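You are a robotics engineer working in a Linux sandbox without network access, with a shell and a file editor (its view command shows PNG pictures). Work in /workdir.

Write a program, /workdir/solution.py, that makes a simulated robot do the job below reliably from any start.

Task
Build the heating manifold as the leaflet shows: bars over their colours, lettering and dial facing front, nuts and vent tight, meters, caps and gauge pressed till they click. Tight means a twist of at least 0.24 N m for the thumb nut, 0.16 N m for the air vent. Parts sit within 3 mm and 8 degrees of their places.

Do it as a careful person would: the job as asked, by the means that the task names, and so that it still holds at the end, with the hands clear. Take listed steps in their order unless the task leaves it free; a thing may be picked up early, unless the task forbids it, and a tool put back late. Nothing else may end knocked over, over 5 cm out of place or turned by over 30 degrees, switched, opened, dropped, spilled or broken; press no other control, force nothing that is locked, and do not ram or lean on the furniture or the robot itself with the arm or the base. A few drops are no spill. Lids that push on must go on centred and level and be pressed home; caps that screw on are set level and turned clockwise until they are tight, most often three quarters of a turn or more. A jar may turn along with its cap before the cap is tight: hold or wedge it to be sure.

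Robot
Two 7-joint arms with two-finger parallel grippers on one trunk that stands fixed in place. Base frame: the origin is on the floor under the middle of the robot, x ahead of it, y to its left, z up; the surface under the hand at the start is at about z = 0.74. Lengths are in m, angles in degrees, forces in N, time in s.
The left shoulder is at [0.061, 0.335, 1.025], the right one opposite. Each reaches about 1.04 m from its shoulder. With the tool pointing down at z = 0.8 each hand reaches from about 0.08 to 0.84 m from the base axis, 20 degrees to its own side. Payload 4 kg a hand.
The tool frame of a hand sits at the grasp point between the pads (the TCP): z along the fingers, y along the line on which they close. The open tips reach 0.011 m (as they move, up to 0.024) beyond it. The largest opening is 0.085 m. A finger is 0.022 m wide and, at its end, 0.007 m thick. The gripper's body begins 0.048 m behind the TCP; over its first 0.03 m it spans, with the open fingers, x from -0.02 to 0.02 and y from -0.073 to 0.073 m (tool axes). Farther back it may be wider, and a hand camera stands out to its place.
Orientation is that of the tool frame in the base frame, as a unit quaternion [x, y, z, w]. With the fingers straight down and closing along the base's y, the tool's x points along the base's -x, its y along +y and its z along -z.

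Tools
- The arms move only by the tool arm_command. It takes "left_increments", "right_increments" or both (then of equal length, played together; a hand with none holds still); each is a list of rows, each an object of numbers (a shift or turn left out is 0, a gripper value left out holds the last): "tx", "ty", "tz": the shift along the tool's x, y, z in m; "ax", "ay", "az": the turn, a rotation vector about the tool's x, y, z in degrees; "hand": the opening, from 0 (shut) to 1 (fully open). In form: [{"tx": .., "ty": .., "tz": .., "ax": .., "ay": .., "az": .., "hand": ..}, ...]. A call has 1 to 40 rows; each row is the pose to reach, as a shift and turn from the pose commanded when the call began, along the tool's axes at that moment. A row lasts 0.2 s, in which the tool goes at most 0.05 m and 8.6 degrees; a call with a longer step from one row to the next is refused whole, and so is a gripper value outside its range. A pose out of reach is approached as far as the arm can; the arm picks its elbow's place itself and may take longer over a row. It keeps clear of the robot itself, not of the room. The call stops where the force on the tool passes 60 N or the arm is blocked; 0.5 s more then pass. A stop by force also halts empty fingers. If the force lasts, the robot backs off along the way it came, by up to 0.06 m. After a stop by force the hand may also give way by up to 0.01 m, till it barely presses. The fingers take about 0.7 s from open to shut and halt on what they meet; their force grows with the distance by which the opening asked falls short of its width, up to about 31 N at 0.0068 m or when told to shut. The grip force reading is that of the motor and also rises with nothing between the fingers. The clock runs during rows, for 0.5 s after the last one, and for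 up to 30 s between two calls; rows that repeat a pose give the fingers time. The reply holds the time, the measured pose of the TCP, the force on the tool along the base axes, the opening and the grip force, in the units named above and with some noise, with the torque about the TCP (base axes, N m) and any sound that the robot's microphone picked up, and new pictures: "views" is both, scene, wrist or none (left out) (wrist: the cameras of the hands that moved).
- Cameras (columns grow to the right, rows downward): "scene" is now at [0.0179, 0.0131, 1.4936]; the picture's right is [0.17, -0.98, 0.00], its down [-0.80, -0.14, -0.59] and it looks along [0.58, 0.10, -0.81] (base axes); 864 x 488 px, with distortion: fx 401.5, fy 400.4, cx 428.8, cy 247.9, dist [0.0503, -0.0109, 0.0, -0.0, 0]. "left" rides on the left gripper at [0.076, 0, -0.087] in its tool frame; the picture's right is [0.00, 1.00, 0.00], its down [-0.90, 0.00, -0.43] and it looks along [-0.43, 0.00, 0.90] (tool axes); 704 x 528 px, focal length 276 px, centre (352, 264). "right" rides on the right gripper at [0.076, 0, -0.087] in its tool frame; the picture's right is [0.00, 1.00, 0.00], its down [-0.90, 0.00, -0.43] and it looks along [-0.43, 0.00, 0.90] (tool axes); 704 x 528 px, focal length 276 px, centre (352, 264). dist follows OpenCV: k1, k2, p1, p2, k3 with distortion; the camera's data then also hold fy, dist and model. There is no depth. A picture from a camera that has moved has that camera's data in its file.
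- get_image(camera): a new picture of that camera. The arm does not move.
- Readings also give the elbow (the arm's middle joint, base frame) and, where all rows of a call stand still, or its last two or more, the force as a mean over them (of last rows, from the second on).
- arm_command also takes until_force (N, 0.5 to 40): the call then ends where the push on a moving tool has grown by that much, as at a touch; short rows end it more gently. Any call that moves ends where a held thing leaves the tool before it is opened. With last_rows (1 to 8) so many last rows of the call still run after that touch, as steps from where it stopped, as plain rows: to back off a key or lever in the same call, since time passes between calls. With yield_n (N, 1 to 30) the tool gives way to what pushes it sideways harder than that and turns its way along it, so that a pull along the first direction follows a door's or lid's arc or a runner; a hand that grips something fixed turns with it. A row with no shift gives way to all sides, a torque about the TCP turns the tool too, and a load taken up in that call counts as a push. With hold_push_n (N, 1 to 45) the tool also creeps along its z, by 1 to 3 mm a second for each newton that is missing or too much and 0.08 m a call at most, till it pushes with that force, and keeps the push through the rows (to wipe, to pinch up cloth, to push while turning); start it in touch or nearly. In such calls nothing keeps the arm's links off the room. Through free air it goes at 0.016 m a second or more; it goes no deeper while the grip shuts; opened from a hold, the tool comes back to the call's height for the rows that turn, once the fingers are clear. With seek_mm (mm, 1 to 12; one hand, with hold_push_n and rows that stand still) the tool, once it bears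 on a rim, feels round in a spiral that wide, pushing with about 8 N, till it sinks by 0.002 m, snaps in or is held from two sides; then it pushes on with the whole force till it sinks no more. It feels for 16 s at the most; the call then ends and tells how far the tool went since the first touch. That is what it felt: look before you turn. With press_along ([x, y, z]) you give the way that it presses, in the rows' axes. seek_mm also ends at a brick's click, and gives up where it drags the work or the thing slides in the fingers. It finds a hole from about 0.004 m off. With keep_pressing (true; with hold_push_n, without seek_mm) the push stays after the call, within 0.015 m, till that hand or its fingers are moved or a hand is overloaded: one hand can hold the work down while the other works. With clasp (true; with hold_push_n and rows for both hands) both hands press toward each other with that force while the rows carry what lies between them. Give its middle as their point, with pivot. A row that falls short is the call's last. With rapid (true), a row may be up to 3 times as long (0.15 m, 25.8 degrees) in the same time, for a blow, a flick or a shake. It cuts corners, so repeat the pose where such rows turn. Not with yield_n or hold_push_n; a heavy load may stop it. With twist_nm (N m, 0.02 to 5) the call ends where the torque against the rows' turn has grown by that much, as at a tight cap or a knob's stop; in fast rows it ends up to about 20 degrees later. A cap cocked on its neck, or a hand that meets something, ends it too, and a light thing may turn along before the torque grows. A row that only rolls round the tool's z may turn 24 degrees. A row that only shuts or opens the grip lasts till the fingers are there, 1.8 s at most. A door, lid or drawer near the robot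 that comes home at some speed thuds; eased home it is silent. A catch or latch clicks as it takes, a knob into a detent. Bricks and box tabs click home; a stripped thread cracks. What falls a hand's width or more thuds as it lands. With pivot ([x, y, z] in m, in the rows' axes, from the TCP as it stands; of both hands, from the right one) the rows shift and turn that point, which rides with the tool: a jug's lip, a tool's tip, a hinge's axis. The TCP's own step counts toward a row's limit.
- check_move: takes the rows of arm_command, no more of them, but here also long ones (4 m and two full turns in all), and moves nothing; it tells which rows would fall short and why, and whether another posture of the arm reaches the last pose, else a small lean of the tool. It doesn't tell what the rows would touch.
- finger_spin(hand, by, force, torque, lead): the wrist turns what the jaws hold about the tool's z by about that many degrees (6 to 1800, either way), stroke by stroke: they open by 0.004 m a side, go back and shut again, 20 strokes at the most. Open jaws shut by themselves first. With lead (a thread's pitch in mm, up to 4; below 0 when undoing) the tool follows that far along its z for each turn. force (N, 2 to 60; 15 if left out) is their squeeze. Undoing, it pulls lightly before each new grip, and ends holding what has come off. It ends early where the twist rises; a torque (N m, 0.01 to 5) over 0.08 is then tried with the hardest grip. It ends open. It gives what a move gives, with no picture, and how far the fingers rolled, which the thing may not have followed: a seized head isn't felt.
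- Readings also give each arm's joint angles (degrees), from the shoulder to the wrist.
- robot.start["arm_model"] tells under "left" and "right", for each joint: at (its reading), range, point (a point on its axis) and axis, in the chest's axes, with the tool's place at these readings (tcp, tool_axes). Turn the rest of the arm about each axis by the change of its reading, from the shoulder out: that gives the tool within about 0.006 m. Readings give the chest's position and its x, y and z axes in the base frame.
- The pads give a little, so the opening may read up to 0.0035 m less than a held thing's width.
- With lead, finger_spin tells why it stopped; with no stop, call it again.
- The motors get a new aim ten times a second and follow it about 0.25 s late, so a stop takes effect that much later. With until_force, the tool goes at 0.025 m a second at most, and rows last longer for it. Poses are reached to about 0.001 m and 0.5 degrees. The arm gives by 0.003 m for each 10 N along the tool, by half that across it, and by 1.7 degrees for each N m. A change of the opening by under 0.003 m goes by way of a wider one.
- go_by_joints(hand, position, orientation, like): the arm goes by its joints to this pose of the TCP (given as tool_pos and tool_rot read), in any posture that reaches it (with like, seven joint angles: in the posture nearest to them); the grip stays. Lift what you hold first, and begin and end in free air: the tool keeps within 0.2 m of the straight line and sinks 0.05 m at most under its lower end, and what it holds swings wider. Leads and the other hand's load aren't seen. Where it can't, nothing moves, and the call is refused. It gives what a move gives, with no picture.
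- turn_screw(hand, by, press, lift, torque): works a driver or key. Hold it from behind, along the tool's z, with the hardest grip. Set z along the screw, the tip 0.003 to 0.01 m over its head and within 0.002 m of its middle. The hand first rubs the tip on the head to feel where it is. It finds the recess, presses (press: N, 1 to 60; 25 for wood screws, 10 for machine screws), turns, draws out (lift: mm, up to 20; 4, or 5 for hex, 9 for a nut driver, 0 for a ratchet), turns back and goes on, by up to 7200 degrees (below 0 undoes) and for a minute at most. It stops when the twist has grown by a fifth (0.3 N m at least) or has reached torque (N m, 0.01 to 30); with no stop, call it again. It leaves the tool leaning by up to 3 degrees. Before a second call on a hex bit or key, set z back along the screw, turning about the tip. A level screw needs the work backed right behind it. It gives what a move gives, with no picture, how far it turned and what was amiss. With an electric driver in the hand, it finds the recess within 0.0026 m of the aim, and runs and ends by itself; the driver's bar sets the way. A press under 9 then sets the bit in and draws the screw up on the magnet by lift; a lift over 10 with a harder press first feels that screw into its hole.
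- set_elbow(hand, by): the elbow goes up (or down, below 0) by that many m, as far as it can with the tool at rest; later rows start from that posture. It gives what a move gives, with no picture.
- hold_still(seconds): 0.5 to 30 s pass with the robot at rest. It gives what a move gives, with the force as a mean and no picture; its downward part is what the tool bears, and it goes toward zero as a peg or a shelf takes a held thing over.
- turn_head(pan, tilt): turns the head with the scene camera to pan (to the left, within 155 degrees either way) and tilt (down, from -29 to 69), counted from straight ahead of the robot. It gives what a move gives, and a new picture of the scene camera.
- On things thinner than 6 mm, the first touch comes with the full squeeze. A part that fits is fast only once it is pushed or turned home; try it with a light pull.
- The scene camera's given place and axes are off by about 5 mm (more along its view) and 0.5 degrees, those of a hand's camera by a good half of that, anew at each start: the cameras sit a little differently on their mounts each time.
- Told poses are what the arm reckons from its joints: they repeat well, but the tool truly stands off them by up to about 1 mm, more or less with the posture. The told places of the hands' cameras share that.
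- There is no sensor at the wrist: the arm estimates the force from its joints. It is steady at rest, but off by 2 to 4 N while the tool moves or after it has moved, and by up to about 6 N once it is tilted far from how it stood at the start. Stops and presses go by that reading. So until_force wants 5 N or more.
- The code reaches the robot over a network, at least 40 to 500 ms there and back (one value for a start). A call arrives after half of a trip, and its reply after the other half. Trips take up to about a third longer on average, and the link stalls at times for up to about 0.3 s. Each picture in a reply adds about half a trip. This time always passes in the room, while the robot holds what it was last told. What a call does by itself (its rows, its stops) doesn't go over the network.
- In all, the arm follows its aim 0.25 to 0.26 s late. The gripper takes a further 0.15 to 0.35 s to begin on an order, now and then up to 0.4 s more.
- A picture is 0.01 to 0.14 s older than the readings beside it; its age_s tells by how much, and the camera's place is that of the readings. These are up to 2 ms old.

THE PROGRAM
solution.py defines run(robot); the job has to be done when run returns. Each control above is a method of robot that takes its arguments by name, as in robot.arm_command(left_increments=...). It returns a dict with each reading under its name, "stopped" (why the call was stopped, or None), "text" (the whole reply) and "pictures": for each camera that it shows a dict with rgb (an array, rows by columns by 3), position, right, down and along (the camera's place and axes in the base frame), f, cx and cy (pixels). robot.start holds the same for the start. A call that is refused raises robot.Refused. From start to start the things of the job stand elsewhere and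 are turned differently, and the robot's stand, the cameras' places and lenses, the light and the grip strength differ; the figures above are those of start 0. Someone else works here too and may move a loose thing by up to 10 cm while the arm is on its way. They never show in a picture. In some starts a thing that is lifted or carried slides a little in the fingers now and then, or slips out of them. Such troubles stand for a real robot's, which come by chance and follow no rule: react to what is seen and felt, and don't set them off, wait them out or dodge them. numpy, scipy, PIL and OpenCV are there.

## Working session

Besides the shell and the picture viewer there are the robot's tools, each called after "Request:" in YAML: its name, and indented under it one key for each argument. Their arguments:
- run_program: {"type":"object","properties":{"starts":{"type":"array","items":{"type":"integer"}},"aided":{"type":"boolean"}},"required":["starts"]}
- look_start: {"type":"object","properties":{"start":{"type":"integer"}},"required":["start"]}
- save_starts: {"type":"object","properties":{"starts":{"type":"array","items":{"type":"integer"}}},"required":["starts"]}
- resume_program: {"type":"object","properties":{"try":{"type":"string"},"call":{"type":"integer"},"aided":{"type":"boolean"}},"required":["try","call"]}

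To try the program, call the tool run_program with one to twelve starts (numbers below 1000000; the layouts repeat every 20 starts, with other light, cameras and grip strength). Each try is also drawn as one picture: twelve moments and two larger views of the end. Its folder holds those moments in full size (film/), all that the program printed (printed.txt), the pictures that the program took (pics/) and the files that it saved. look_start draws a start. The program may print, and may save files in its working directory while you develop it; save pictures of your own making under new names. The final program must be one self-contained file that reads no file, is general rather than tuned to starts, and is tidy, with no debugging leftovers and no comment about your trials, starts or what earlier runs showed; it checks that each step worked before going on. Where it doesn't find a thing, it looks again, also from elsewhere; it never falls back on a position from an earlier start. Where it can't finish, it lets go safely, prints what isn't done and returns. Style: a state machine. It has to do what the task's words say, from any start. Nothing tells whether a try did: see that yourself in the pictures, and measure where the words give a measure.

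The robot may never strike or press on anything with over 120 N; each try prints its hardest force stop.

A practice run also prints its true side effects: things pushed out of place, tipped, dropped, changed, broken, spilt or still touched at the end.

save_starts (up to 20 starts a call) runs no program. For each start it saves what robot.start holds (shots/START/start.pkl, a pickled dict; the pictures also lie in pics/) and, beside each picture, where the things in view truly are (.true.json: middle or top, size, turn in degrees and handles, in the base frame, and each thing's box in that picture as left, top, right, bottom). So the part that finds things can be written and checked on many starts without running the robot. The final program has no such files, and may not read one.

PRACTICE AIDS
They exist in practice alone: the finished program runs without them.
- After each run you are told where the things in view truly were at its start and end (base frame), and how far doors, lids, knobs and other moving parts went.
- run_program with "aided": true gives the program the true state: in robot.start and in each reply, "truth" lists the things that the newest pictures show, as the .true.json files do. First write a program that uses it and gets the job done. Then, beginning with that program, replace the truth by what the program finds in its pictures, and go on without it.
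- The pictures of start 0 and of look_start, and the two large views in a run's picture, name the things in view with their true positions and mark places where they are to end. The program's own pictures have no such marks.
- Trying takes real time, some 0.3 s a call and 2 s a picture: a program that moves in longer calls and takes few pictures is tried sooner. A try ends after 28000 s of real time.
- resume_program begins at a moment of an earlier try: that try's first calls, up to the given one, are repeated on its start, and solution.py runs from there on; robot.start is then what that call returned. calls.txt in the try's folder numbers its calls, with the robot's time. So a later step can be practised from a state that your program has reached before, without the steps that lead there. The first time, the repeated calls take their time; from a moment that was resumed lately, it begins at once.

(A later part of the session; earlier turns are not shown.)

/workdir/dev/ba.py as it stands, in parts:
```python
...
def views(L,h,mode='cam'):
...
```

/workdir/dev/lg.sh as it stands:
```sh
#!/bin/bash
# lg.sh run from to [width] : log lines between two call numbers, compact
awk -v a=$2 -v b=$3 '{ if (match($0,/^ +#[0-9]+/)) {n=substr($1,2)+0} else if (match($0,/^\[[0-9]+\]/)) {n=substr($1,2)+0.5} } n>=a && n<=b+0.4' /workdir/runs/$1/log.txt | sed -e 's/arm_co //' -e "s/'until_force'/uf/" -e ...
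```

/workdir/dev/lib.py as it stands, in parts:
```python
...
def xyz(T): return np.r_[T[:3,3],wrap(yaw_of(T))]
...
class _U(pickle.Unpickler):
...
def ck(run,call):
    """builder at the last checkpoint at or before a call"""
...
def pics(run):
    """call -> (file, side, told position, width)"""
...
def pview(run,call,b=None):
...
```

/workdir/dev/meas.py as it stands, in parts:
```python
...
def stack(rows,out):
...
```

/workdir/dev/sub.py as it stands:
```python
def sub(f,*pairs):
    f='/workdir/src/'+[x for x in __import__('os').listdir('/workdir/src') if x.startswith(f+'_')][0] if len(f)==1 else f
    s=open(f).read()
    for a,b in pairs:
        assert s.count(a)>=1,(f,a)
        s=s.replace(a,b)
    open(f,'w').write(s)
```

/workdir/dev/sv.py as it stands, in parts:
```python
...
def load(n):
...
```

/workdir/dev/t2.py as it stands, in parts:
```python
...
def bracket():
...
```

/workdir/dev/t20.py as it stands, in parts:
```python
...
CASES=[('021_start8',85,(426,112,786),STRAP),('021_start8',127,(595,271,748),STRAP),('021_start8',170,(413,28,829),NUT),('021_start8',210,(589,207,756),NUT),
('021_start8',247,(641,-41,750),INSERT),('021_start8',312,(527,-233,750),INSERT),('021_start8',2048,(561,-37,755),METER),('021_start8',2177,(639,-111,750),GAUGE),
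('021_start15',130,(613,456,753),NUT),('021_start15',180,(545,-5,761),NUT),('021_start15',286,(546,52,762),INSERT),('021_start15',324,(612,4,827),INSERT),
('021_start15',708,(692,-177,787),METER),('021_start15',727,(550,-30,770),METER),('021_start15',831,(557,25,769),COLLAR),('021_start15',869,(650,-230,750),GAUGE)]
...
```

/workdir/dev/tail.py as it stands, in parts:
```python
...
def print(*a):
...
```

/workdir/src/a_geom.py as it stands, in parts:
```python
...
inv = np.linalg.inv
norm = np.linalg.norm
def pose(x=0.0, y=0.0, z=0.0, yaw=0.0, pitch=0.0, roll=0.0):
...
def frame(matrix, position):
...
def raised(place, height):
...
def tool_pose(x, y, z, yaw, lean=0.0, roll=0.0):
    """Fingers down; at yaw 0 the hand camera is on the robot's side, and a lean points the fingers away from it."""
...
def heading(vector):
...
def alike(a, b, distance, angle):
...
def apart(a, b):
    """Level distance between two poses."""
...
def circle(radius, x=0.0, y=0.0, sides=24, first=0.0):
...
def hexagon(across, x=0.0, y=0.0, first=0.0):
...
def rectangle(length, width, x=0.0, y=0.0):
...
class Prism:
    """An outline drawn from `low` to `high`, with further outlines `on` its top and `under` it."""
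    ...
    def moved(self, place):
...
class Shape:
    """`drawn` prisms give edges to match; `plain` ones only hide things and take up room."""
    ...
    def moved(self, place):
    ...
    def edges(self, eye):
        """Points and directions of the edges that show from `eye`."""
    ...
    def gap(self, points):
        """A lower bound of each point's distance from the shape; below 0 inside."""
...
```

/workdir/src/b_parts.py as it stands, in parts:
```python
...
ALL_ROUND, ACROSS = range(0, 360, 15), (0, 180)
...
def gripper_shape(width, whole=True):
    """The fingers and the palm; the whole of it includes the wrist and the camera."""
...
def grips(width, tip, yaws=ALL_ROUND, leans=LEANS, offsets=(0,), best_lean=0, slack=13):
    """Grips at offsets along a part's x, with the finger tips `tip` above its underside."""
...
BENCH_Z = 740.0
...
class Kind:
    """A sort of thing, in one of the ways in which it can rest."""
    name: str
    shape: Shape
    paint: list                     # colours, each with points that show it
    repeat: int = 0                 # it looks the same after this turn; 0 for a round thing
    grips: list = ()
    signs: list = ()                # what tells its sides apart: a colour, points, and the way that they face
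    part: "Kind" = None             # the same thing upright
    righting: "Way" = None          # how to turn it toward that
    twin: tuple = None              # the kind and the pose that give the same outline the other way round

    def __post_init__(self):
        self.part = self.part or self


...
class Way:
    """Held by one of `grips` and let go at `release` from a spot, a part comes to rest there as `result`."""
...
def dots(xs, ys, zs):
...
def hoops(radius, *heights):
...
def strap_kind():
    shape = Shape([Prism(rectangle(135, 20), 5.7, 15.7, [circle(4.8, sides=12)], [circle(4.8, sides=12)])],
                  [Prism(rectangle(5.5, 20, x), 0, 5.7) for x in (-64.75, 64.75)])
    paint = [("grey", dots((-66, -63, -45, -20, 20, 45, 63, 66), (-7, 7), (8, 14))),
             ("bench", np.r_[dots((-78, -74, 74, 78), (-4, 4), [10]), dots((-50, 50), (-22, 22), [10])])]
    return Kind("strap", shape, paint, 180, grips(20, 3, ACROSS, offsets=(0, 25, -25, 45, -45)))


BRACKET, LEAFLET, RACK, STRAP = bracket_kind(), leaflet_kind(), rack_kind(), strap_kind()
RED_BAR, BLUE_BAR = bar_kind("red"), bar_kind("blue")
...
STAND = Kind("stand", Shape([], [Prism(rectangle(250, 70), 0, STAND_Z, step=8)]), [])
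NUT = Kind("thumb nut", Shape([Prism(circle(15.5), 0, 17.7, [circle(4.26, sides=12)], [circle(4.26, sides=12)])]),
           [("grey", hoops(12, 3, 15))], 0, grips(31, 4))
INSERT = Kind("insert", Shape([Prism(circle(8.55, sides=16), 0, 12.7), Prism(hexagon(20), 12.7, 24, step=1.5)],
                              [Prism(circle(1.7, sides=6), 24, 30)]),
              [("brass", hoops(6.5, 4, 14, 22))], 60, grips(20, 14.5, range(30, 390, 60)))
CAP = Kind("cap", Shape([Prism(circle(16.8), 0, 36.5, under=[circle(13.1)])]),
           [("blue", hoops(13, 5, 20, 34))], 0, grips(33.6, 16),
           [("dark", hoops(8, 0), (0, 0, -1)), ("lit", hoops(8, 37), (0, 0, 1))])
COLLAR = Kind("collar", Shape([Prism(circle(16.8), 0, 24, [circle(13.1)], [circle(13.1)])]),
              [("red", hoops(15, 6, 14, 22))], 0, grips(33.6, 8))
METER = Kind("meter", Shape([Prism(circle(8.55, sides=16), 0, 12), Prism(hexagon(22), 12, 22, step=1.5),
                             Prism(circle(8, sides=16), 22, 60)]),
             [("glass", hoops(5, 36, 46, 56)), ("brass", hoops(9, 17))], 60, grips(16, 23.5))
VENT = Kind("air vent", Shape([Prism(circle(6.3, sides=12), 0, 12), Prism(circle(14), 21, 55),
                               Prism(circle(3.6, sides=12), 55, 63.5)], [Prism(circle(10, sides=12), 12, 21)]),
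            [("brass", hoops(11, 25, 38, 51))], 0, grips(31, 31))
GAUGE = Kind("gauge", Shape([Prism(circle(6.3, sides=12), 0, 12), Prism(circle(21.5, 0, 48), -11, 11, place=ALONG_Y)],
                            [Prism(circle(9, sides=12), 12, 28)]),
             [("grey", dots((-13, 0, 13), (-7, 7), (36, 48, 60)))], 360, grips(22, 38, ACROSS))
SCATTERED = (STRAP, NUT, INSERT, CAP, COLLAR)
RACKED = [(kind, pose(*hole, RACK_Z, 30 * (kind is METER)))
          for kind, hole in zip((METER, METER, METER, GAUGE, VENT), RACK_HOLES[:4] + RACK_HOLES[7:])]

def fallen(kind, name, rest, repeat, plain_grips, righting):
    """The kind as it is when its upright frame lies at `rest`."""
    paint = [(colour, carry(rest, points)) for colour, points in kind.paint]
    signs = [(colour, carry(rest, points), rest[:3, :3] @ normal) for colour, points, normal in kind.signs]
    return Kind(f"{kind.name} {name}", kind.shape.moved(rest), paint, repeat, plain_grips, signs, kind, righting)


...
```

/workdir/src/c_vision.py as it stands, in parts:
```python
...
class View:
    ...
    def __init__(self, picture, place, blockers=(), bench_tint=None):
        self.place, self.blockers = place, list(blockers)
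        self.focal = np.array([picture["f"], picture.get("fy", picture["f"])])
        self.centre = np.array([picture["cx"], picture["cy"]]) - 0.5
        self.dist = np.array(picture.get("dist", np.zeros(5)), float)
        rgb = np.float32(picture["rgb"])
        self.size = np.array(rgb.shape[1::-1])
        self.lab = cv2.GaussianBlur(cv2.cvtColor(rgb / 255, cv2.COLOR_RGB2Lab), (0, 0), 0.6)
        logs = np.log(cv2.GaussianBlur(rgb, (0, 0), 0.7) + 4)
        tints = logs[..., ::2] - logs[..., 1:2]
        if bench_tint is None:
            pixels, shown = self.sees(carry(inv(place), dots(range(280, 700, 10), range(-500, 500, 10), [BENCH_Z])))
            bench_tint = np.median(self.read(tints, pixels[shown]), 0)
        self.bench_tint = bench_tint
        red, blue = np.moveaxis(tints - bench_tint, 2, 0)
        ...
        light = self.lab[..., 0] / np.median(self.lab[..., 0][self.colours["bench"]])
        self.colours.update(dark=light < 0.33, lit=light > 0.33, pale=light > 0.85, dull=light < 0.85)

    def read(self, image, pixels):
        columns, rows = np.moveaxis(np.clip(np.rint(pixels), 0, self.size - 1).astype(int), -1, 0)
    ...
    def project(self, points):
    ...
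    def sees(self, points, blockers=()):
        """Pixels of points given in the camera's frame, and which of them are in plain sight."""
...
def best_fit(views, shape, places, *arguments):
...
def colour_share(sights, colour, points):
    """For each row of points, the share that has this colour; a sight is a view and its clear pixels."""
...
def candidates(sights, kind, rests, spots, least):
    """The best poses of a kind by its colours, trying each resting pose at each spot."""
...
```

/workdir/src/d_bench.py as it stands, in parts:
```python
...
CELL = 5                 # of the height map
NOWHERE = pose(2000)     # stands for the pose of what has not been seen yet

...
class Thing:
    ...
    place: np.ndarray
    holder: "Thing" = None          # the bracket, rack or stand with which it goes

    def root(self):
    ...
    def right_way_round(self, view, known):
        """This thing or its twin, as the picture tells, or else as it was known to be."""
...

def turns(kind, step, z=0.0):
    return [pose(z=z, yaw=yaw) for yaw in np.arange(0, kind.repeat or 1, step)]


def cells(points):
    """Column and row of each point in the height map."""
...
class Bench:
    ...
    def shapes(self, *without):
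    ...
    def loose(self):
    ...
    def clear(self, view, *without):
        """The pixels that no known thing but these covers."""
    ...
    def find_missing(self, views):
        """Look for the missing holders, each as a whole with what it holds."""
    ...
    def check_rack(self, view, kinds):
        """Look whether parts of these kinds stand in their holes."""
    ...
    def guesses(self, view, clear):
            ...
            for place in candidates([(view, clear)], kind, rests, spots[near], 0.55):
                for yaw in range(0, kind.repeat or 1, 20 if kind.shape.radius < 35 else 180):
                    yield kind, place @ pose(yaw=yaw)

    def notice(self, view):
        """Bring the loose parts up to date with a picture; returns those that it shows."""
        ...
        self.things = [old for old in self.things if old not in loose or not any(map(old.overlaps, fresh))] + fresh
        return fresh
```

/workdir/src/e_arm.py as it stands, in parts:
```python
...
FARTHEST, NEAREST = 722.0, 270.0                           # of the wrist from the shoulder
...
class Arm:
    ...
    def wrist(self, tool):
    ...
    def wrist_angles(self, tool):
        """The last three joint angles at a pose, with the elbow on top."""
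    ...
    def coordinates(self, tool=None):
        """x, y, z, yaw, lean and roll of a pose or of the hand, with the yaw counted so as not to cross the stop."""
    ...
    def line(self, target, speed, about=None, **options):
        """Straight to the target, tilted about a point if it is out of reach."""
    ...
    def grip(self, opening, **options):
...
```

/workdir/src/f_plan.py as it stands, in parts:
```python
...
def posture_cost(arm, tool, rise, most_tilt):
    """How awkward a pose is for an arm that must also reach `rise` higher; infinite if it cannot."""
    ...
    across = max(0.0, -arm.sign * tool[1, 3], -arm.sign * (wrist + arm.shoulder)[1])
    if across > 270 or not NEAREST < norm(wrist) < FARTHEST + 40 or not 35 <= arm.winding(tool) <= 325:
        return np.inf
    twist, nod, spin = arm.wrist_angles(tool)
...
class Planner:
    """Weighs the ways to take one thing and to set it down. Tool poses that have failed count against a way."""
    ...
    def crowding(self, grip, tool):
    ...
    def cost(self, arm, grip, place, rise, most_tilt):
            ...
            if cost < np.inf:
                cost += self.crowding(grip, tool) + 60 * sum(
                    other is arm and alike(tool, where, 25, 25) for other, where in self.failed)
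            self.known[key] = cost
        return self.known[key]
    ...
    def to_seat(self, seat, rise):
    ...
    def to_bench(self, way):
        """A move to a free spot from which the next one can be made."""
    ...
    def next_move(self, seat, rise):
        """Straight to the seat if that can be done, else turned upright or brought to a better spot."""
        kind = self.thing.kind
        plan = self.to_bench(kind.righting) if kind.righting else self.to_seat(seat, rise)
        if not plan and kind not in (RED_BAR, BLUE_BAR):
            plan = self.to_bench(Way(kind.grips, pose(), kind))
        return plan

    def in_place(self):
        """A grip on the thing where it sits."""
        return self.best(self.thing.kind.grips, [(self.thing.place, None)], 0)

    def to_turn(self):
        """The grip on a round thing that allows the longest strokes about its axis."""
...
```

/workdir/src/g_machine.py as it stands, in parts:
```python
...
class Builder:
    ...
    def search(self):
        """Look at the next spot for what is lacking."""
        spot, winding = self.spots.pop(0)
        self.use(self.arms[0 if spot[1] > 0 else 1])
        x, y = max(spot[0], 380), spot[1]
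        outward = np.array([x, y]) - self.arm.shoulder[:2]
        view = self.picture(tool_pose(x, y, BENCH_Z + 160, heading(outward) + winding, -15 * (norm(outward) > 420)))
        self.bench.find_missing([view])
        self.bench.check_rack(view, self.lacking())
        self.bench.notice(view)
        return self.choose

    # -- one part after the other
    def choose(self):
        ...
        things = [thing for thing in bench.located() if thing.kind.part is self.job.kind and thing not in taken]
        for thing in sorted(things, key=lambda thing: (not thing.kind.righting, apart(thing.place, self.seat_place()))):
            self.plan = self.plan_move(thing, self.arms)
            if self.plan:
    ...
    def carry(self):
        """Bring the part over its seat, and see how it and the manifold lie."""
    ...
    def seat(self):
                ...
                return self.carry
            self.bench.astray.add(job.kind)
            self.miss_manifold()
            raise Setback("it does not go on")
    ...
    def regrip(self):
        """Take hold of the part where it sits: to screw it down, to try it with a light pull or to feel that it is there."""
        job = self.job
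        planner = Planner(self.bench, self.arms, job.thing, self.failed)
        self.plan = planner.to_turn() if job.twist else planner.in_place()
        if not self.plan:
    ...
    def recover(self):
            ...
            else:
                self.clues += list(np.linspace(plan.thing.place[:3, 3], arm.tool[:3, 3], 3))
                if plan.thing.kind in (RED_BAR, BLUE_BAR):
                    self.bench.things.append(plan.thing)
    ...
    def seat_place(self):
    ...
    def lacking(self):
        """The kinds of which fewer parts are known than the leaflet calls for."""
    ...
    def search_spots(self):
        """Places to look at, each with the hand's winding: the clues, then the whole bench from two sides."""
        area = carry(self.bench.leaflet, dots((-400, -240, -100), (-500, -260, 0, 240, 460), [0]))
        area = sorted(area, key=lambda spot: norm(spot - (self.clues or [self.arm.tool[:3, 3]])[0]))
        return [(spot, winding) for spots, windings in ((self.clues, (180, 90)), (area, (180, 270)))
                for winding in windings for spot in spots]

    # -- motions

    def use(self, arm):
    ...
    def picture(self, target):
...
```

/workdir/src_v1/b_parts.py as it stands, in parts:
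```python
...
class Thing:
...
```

View /tmp/a.png

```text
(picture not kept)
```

```bash
cd /workdir; cat > dev/t21.py <<'E'
exec(open('/workdir/dev/lib.py').read())
def ortho(v,place,half=(30,30),s=6):
    g=np.stack(np.meshgrid(np.arange(-half[0],half[0],1/s),np.arange(half[1],-half[1],-1/s)),-1); p=np.concatenate([g,0*g[...,:1]],-1)
    im=cv2.remap(v.rgb[:,:,::-1].copy(),np.float32(v.project(carry(place,p))),None,cv2.INTER_CUBIC)
    for t in range(0,2*half[0],5): cv2.line(im,(t*s,0),(t*s,6+6*(t%10==0)),(0,255,0)); cv2.line(im,(0,t*s),(6+6*(t%10==0),t*s),(0,255,0))
    return im
def nearest(run,call,at,n=1,span=30):
    P=pics(run); B=ck(run,call); L=[]
    for k in [k for k in sorted(P) if call<k<call+span]:
        v,_=pview(run,k,B); px,sh=v.sees(carry(inv(v.place),[at]))
        if sh[0]: L.append((norm(v.place[:2,3]-at[:2])+0.3*v.place[2,3],k,v))
    return [(k,v) for _,k,v in sorted(L,key=lambda e:e[0])[:n]]
if __name__=='__main__':
    ims=[]
    for run,call,P in [('021_start8',210,pose(589,207,755.5,-16)),('021_start8',312,pose(527,-233,750,104)),('021_start8',2177,pose(680,-50,762)),('021_start15',869,pose(600,-200,762))]:
        for k,v in nearest(run,call,P[:3,3],2 if call<400 else 1): print(k,(v.place[:3,3]-P[:3,3]).round()); ims.append(ortho(v,P,(25,25),6) if call<400 else ortho(v,P,(100,100),1.5) if 0 else cv2.resize(ortho(v,P,(150,150),2),(300,300)))
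    cv2.imwrite('/tmp/a.png',np.vstack([np.hstack(ims[:3]),np.hstack(ims[3:])]))
E
python3 dev/t21.py
```

```text
215 [ 39. -46. 246.]
232 [ 62.  18. 243.]
317 [ -4.  49. 232.]
321 [-56. -49. 234.]
2180 [ 13.  -5. 229.]
879 [ 34. -40. 238.]
```

View /tmp/a.png

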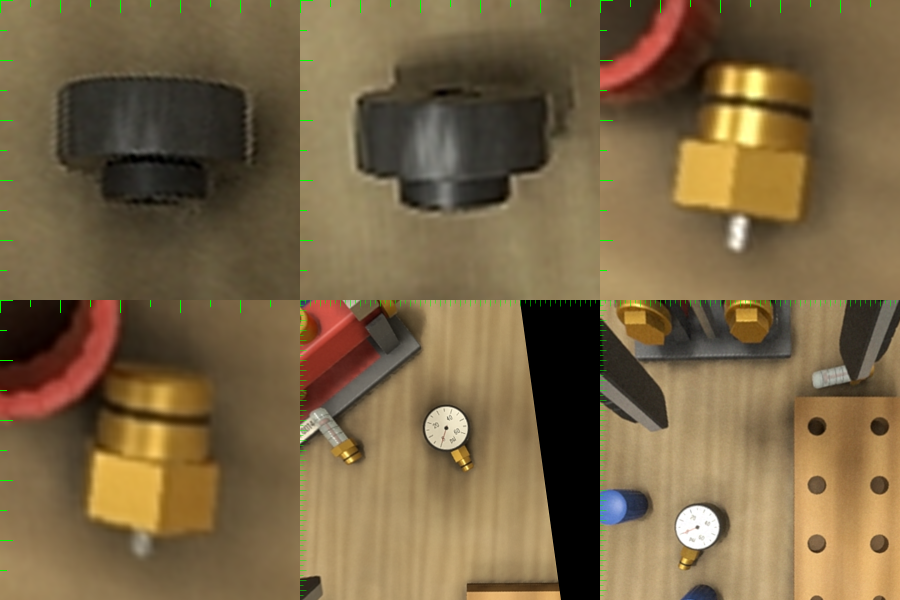

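```bash
cd /workdir; python3 - <<'E'
exec(open('/workdir/dev/lib.py').read())
B=_U(open(glob.glob('runs/021_start15/ck/0390_grasp*')[0],'rb')).load(); p=B.plan; b=B.bench
tool=p.thing.place@p.grip.place; hand=gripper_shape(p.grip.opening)
for back in (0,20,40,60):
    t=tool@pose(z=-back); print(back,t[:3,3].round(),[(o.kind.name,round(min(o.kind.shape.gap(carry(inv(o.place)@t,hand.skin)).min(),hand.gap(carry(inv(t)@o.place,o.kind.shape.skin)).min()))) for o in b.things if apart(o.place,t)<230 and o is not p.thing])
t=frame(tool[:3,:3],[701,75,801.5])
for o in b.things:
    if o.holder is b.bracket:
        P=carry(inv(t)@o.place,o.kind.shape.skin); g=hand.gap(P); print(o.kind.name,xyz(o.place).round(),g.min().round(),P[g.argmin()].round())
B=_U(open(glob.glob('runs/021_start8/ck/0259_set*')[0],'rb')).load(); p=B.plan; a=p.arm; tool=p.goal@p.grip.place
print(a.coordinates(tool).round(),(a.wrist(tool)+a.shoulder).round(),np.round(a.wrist_angles(tool)),posture_cost(a,tool,15,3.5))
E
dev/lg.sh 021_start8 260 260 400; dev/lg.sh 021_start15 364 380 | grep "^T \|TOUCH\|>>" | cut -c1-100
```

```text
0 [725.  64. 769.] [('bracket', 36), ('red bar', 55), ('blue bar', 3), ('strap', 73), ('insert', 9)]
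20 [711.  68. 783.] [('bracket', 34), ('red bar', 49), ('blue bar', 3), ('strap', 78), ('insert', 9)]
40 [698.  72. 797.] [('bracket', 39), ('red bar', 51), ('blue bar', 10), ('strap', 82), ('insert', 8)]
60 [684.  76. 811.] [('bracket', 38), ('red bar', 54), ('blue bar', 13), ('strap', 86), ('insert', 12)]
red bar [512.  50. 781. -89.] 67.0 [-115.    0. -148.]
blue bar [602.  52. 781. -89.] 13.0 [-51.  11. -84.]
strap [ 560.  -74.  805. -179.] 92.0 [ -8. 153. -36.]
insert [600. 130. 812.  61.] 12.0 [-49. -16. -98.]
[342. 260. 768. 180. -60.   0.] [ 74. 260. 923.] [-71.  66. 136.] 15.075198235134533
#260 t744 r n24 pic -> [338.5,259.3,792.3] w17.6 F[1.3,-1.9,-2.8] g21 T0.23 j3,7 27,-96   
>> insert 1: the right arm fell short of its goal
>> cap 1: the cap is not where it was
>> cap 1: the fingers are 22 mm apart,and not on the part
```

```bash
cd /workdir; cat > /tmp/e.py <<'E'
exec(open('/workdir/dev/sub.py').read())
s=open('/workdir/src/b_parts.py').read()
a=s.index('def fallen(kind')
s=s[:a]+'''def fallen(kind, name, rest, repeat, plain_grips, righting=None):
    """The kind as it is when its upright frame lies at `rest`."""
    paint = [(colour, carry(rest, points)) for colour, points in kind.paint]
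    signs = [(colour, carry(rest, points), rest[:3, :3] @ normal) for colour, points, normal in kind.signs]
    return Kind(f"{kind.name} {name}", kind.shape.moved(rest), paint, repeat, plain_grips, signs, kind, righting, rest)


def quarter_turn(width, tip):
    """Grips that lean toward -x, so that a part can be turned with that side up."""
    return grips(width, tip, [0], (45, 30, 20), best_lean=45) + grips(width, tip, [180], (-45, -60), best_lean=45)


def lying(kind, width, axis, waist, pitch=-90, spin=0, name="on its side"):
    """A part on its side, its top toward -x; `axis` is the height of the point `waist` above its foot."""
    rest = pose(z=axis, pitch=pitch) @ pose(z=-waist, yaw=spin)
    tip, length = max(2.0, axis - 12), kind.shape.corners[:, 2].max()
    across = grips(width, tip, ACROSS) + grips(width, tip, ACROSS, offsets=(6, -6), slack=7)
    aslant = [replace(grip, cost=grip.cost + 20) for grip in grips(width, tip, (25, 155, 205, 335), slack=20)]
    along = grips(length, tip, (90, 270), offsets=[waist - length / 2], best_lean=-10) if pitch < -80 else []
    return fallen(kind, name, rest, 360, across + aslant + along, Way(quarter_turn(width, tip), inv(rest), kind))


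def upturned(side, width, height, tip):
    """A round part on its head. It is righted by way of its `side`."""
    rest = pose(z=height, pitch=180)
    return fallen(side.part, "upside down", rest, 0, grips(width, tip),
                  Way(quarter_turn(width, tip), side.rest @ inv(rest), side))


LYING_CAP, LYING_NUT = lying(CAP, 33.6, 16.8, 20), lying(NUT, 31, 15.5, 12)
UPTURNED_CAP = upturned(LYING_CAP, 33.6, 37, 9)
DIAL_UP, DIAL_DOWN = lying(GAUGE, 43, 11, 48, spin=90, name="on its back"), lying(GAUGE, 43, 11, 48, spin=-90, name="on its face")
CAP.twin, UPTURNED_CAP.twin, LYING_CAP.twin = (UPTURNED_CAP, pose()), (CAP, pose()), (LYING_CAP, pose(3.5, yaw=180))
GAUGE.twin, DIAL_UP.twin, DIAL_DOWN.twin = (GAUGE, pose(yaw=180)), (DIAL_DOWN, pose()), (DIAL_UP, pose())
FALLEN = [
    LYING_CAP, UPTURNED_CAP, LYING_NUT, upturned(LYING_NUT, 31, 17.7, 2), lying(NUT, 31, 14.6, 12, -41, name="askew"),
    lying(COLLAR, 33.6, 16.8, 14), lying(INSERT, 21.5, 10, 18), lying(METER, 16, 9.7, 38, -94), lying(VENT, 31, 15, 38), DIAL_UP,
    fallen(STRAP, "on its side", pose(0, -10.7, 10, roll=-90), 360, grips(10, 6, ACROSS, offsets=(0, 30, -30)),
           Way(grips(10, 12, ACROSS, [0], (0, 30, -30), slack=7), pose(0, 10, 0, roll=54) @ pose(0, 10.7), STRAP)),
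    fallen(STRAP, "upside down", pose(z=15.7, pitch=180), 180, STRAP.grips,
           Way(quarter_turn(20, 1.5), pose(-44, 0, 65.5, pitch=110) @ pose(z=-5), STRAP)),
]


'''
open('/workdir/src/b_parts.py','w').write(s)
sub('b',('''    twin: tuple = None ''','''    rest: np.ndarray = None         # the pose of the upright thing in this kind's frame
    twin: tuple = None '''),
('''Shape([Prism(circle(15.5), 0, 17.7, [circle(4.26, sides=12)], [circle(4.26, sides=12)])]),
           [("grey", hoops(12, 3, 15))]''','''Shape([Prism(circle(8.5, sides=16), 0, 5.8, under=[circle(4.26, sides=12)]),
                               Prism(circle(15.5), 5.8, 17.7, [circle(4.26, sides=12)])]),
           [("grey", hoops(12, 8, 15))]'''),
('''Prism(hexagon(20), 12.7, 24, step=1.5)],
                              [Prism(circle(1.7, sides=6), 24, 30)]),''','''Prism(hexagon(20), 12.7, 24, step=1.5)],
                              [Prism(circle(1.7, sides=6), 24, 30)]),'''),
('''    shape = Shape([Prism(rectangle(135, 20), 5.7, 15.7, [circle(4.8, sides=12)], [circle(4.8, sides=12)])],
                  [Prism(rectangle(5.5, 20, x), 0, 5.7) for x in (-64.75, 64.75)])
''','''    shape = Shape([Prism(rectangle(135, 20), 5.7, 15.7, [circle(4.8)], [circle(4.8)], step=4),
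                   *(Prism(rectangle(5.5, 20, x), 0, 5.7) for x in (-64.75, 64.75))])
'''),
('''                            [Prism(circle(9, sides=12), 12, 28)]),
             [("grey", dots((-13, 0, 13), (-7, 7), (36, 48, 60)))], 360, grips(22, 38, ACROSS))
''','''                            [Prism(circle(9, sides=12), 12, 28)]),
             [("grey", dots((-13, 0, 13), (-7, 7), (36, 48, 60))), ("brass", hoops(4, 3, 20))], 360, grips(22, 38, ACROSS),
             [(tone, dots((-10, 0, 10), [11 * side], (40, 48, 56)), (0, side, 0)) for tone, side in (("pale", -1), ("dull", 1))])
'''))
sub('c',('''        self.colours.update(dark=light < 0.33, lit=light > 0.33, pale=light > 0.85, dull=light < 0.85)
''','''        self.colours.update(dark=light < 0.33, lit=light > 0.33, pale=light > 0.85, dull=light < 0.85)
        self.colours["edge"] = cv2.dilate(cv2.Canny(np.uint8(self.lab + [0, 128, 128]), 6, 14, L2gradient=True), None) > 0
'''))
sub('d',('''                for yaw in range(0, kind.repeat or 1, 20 if kind.shape.radius < 35 else 180):
                    yield kind, place @ pose(yaw=yaw)
''','''                yield from ((kind, seed) for seed in spun(kind, place))
'''),
('''def cells(points):''','''def spun(kind, place):
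    """The pose turned about the thing's middle in the ways that its colours may not tell apart."""
    middle = pose(*kind.paint[0][1].mean(0)[:2])
    return [place @ middle @ turn @ inv(middle) for turn in turns(kind, 20 if kind.shape.radius < 35 else 180)]


def cells(points):'''),
('''def turns(kind, step, z=0.0):
    return [pose(z=z, yaw=yaw)''','''def turns(kind, step):
    return [pose(yaw=yaw)'''),
('''    holder: "Thing" = None          # the bracket, rack or stand with which it goes
''','''    holder: "Thing" = None          # the bracket, rack or stand with which it goes; itself if it lies on one by chance
'''),
('''        return fresh
''','''        return fresh

    def find_perched(self, views, part, around):
        """Look in two pictures for a part that has come to rest on something, or against it."""
        relief, known, found = self.relief(), self.shapes(), []
        spots = dots(*[np.arange(-130, 131, 1.6)] * 2, [0]) + [*around[:2], 0]
        spots = spots[cv2.dilate(relief, np.ones((15, 15)))[tuple(cells(spots).T[::-1])] > BENCH_Z]
        heights = relief[tuple(cells(spots).T[::-1])]
        for level in BENCH_Z + np.array(LEVELS):
            higher = [(Shape([prism]), place) for shape, place in known for prism in shape.prisms
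                      if carry(place, prism.corners)[:, 2].max() > level + 14]
            sights = [(view, view.clear(higher)) for view in views]
            for kind in (part, *(kind for kind in FALLEN if kind.part is part)):
                rim = kind.shape.edges(np.array([0, 0, 600.0]))[0]
                traced = replace(kind, paint=[*kind.paint[:1], ("edge", rim[::len(rim) // 30 + 1])])
                rests = turns(kind, 300 / kind.shape.radius)
                for place in candidates(sights, traced, rests, spots[abs(heights - level) < 3] + [0, 0, level], 0.72)[:5]:
                    place, quality = best_fit(views, kind.shape, spun(kind, place), (3, 3, 3, 10, 5, 5), 4, known)
                    shares = [colour_share(sights, colour, carry(place, points)) for colour, points in kind.paint[:1]]
                    inside = min(shape.gap(carry(inv(where) @ place, kind.shape.skin)).min() for shape, where in known)
                    if quality > 0.55 and min(shares) > 0.7 and inside > -4:
                        found.append((quality, Thing(kind, place).right_way_round(views[0], [])))
        if found:
            thing = max(found, key=lambda entry: entry[0])[1]
            thing.holder = thing
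            self.things.append(thing)
'''),
('''NOWHERE = pose(2000) ''','''LEVELS = (0, 12, 17, 28, 73, 83)   # of the bench, the bracket's plate, the rack, the stand, the bars and their ports
NOWHERE = pose(2000) '''))
sub('f',('''    if across > 270 or not NEAREST < norm(wrist) < FARTHEST + 40 or not 35 <= arm.winding(tool) <= 325:
''','''    ahead = (wrist + arm.shoulder)[0] - across / 2
    if across > 270 or ahead < 100 or not NEAREST < norm(wrist) < FARTHEST + 40 or not 35 <= arm.winding(tool) <= 325:
'''),
('''                cost += self.crowding(grip, tool) + 60 * sum(
                    other is arm and alike(tool, where, 25, 25) for other, where in self.failed)
''','''                failures = sum(other is arm and alike(tool, where, 25, 25) for other, where in self.failed)
                cost += self.crowding(grip, tool) + (60 * failures if failures < 2 else np.inf)
'''),
('''        plan = self.to_bench(kind.righting) if kind.righting else self.to_seat(seat, rise)
        if not plan and kind not in (RED_BAR, BLUE_BAR):
            plan = self.to_bench(Way(kind.grips, pose(), kind))
        return plan
''','''        plan = self.to_bench(kind.righting) if kind.righting else self.to_seat(seat, rise)
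        cramped = plan and kind.righting and self.crowding(plan.grip, self.thing.place @ plan.grip.place) > 0
        if (not plan or cramped or self.thing.holder is self.thing) and kind not in (RED_BAR, BLUE_BAR):
            return self.aside() or plan
        return plan

    def aside(self):
        """A move to a free spot, the same way up."""
        return self.to_bench(Way(self.thing.kind.grips, pose(), self.thing.kind))
'''))
sub('g',('''        spot, winding = self.spots.pop(0)
        self.use(self.arms[0 if spot[1] > 0 else 1])
        x, y = max(spot[0], 380), spot[1]
        outward = np.array([x, y]) - self.arm.shoulder[:2]
        view = self.picture(tool_pose(x, y, BENCH_Z + 160, heading(outward) + winding, -15 * (norm(outward) > 420)))
        self.bench.find_missing([view])
        self.bench.check_rack(view, self.lacking())
        self.bench.notice(view)
        return self.choose
''','''        bench, views = self.bench, []
        spot, winding = self.spots.pop(0)
        self.use(self.arms[0 if spot[1] > 0 else 1])
        x, y = max(spot[0], 380), spot[1]
        outward = np.array([x, y]) - self.arm.shoulder[:2]
        for yaw in heading(outward) + winding, heading(outward) + winding - 100:
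            views.append(self.picture(tool_pose(x, y, BENCH_Z + 160, yaw, -15 * (norm(outward) > 420))))
            bench.find_missing(views[-1:])
            bench.check_rack(views[-1], self.lacking())
            bench.notice(views[-1])
            if not self.lacking() & bench.astray:
                return self.choose
        for part in self.lacking() & bench.astray:
            bench.find_perched(views, part, spot)
        return self.choose
'''),
('''        for thing in sorted(things, key=lambda thing: (not thing.kind.righting, apart(thing.place, self.seat_place()))):
            self.plan''','''        things.sort(key=lambda thing: (not thing.kind.righting and thing.holder is not thing,
                                       apart(thing.place, self.seat_place())))
        in_the_way = [other for other in bench.loose() for thing in things
                      if apart(other.place, thing.place) < other.kind.shape.radius + thing.kind.shape.radius + 15]
        for thing in things + in_the_way:
            self.plan'''),
('''        job = self.job
        return Planner(self.bench, arms, thing, self.failed).next_move(raised(self.seat_place(), job.thread), job.entry)
''','''        job, planner = self.job, Planner(self.bench, arms, thing, self.failed)
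        if thing.kind.part is not job.kind:
            return planner.aside()
        return planner.next_move(raised(self.seat_place(), job.thread), job.entry)
'''),
('''            self.bench.astray.add(job.kind)
            if not plan.result''','''            self.bench.astray.add(plan.thing.kind.part)
            if not plan.result'''),
('''                self.clues += list(np.linspace(plan.thing.place[:3, 3], arm.tool[:3, 3], 3))
''','''                self.clues += list(np.linspace(arm.tool[:3, 3], plan.thing.place[:3, 3], 3))
'''),
('''        """Places to look at, each with the hand's winding: the clues, then the whole bench from two sides."""
        area = carry(self.bench.leaflet, dots((-400, -240, -100), (-500, -260, 0, 240, 460), [0]))
        area = sorted(area, key=lambda spot: norm(spot - (self.clues or [self.arm.tool[:3, 3]])[0]))
        return [(spot, winding) for spots, windings in ((self.clues, (180, 90)), (area, (180, 270)))
                for winding in windings for spot in spots]
''','''        """Places to look at, each with the hand's winding: the clues, then the whole bench from two sides."""
        bench = self.bench
        area = list(carry(bench.leaflet, dots((-400, -240, -100), (-500, -260, 0, 240, 460), [0])))
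        if self.clues:
            area += list(carry(bench.bracket.place, dots((-60, 60), [0], [0])))
        area.sort(key=lambda spot: norm(spot - (self.clues or [self.arm.tool[:3, 3]])[0]))
        return [(spot, 180) for spot in self.clues + area] + [(spot, 280) for spot in area]
'''))
E
python3 /tmp/e.py; cat > dev/t22.py <<'E'
exec(open('/workdir/dev/t20.py').read().split("if __name__")[0])
CASES[7]=('021_start8',2177,(672,-40,751),GAUGE); CASES[15]=('021_start15',869,(555,-225,751),GAUGE)
for run,call,at,kind in CASES:
    P=pics(run); B=ck(run,call); b=B.bench; b.astray={kind}; L=[]
    b.things=[t for t in b.things if not (t.kind.part is kind and apart(t.place,pose(*at))<40 and not t.holder)]
    for k in [k for k in sorted(P) if call<k<call+26]:
        v,_=pview(run,k,B); px,sh=v.sees(carry(inv(v.place),[at]))
        if sh[0] and (px[0]>30).all() and (px[0]<v.size-30).all(): L.append((norm(v.place[:2,3]-at[:2])+0.3*v.place[2,3],k,v))
    L=sorted(L,key=lambda e:e[0]); print(run[9:],kind.name,at,end=' : ')
    for _,k,v in L[:3]:
        c=copy.copy(b); c.things=list(b.things); t=time.time()
        print(k,[(f.kind.name[len(kind.name):],xyz(f.place).round().astype(int).tolist()) for f in c.notice(v) if f.kind.part is kind and not any(apart(f.place,o.place)<5 for o in b.loose())],end=' ')
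    print('%.1fs'%(time.time()-t))
E
python3 dev/t22.py
```

```text
8 strap (426, 112, 786) : 109 [] 107 [] 91 [] 2.8s
8 strap (595, 271, 748) : 150 [('', [594, 271, 740, 132])] 149 [('', [596, 270, 740, 132])] 132 [(' upside down', [592, 275, 740, 132])] 0.9s
8 thumb nut (413, 28, 829) : 187 [] 179 [] 188 [] 1.7s
8 thumb nut (589, 207, 756) : 215 [(' on its side', [590, 210, 740, 74])] 232 [(' on its side', [590, 210, 740, -106])] 226 [] 0.3s
8 insert (641, -41, 750) : 252 [(' on its side', [639, -39, 740, -47])] 263 [] 269 [(' on its side', [639, -39, 740, -44])] 1.5s
8 insert (527, -233, 750) : 317 [(' on its side', [532, -232, 740, -172])] 321 [(' on its side', [531, -232, 740, -169])] 316 [(' on its side', [531, -233, 740, -171])] 1.6s
8 meter (561, -37, 755) : 2067 [(' on its side', [558, -32, 740, -55])] 2068 [] 2070 [(' on its side', [558, -31, 740, -56])] 0.4s
8 gauge (672, -40, 751) : 2183 [(' on its back', [677, -28, 740, -61])] 2180 [(' on its back', [676, -28, 740, -61])] 2187 [(' on its back', [676, -28, 740, -62])] 0.6s
15 thumb nut (613, 456, 753) : 133 [(' askew', [611, 455, 740, 66])] 140 [] 144 [] 2.7s
15 thumb nut (545, -5, 761) : 186 [] 201 [] 197 [] 0.6s
15 insert (546, 52, 762) : 304 [] 306 [] 292 [] 0.5s
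15 insert (612, 4, 827) : 344 [] 341 [] 342 [] 0.3s
15 meter (692, -177, 787) : 717 [] 716 [] 713 [] 0.4s
15 meter (550, -30, 770) : 743 [] 742 [] 734 [] 0.6s
15 collar (557, 25, 769) : 848 [] 851 [] 838 [] 0.5s
15 gauge (555, -225, 751) : 879 [(' on its back', [547, -277, 740, -113])] 872 [] 875 [] 0.4s
```

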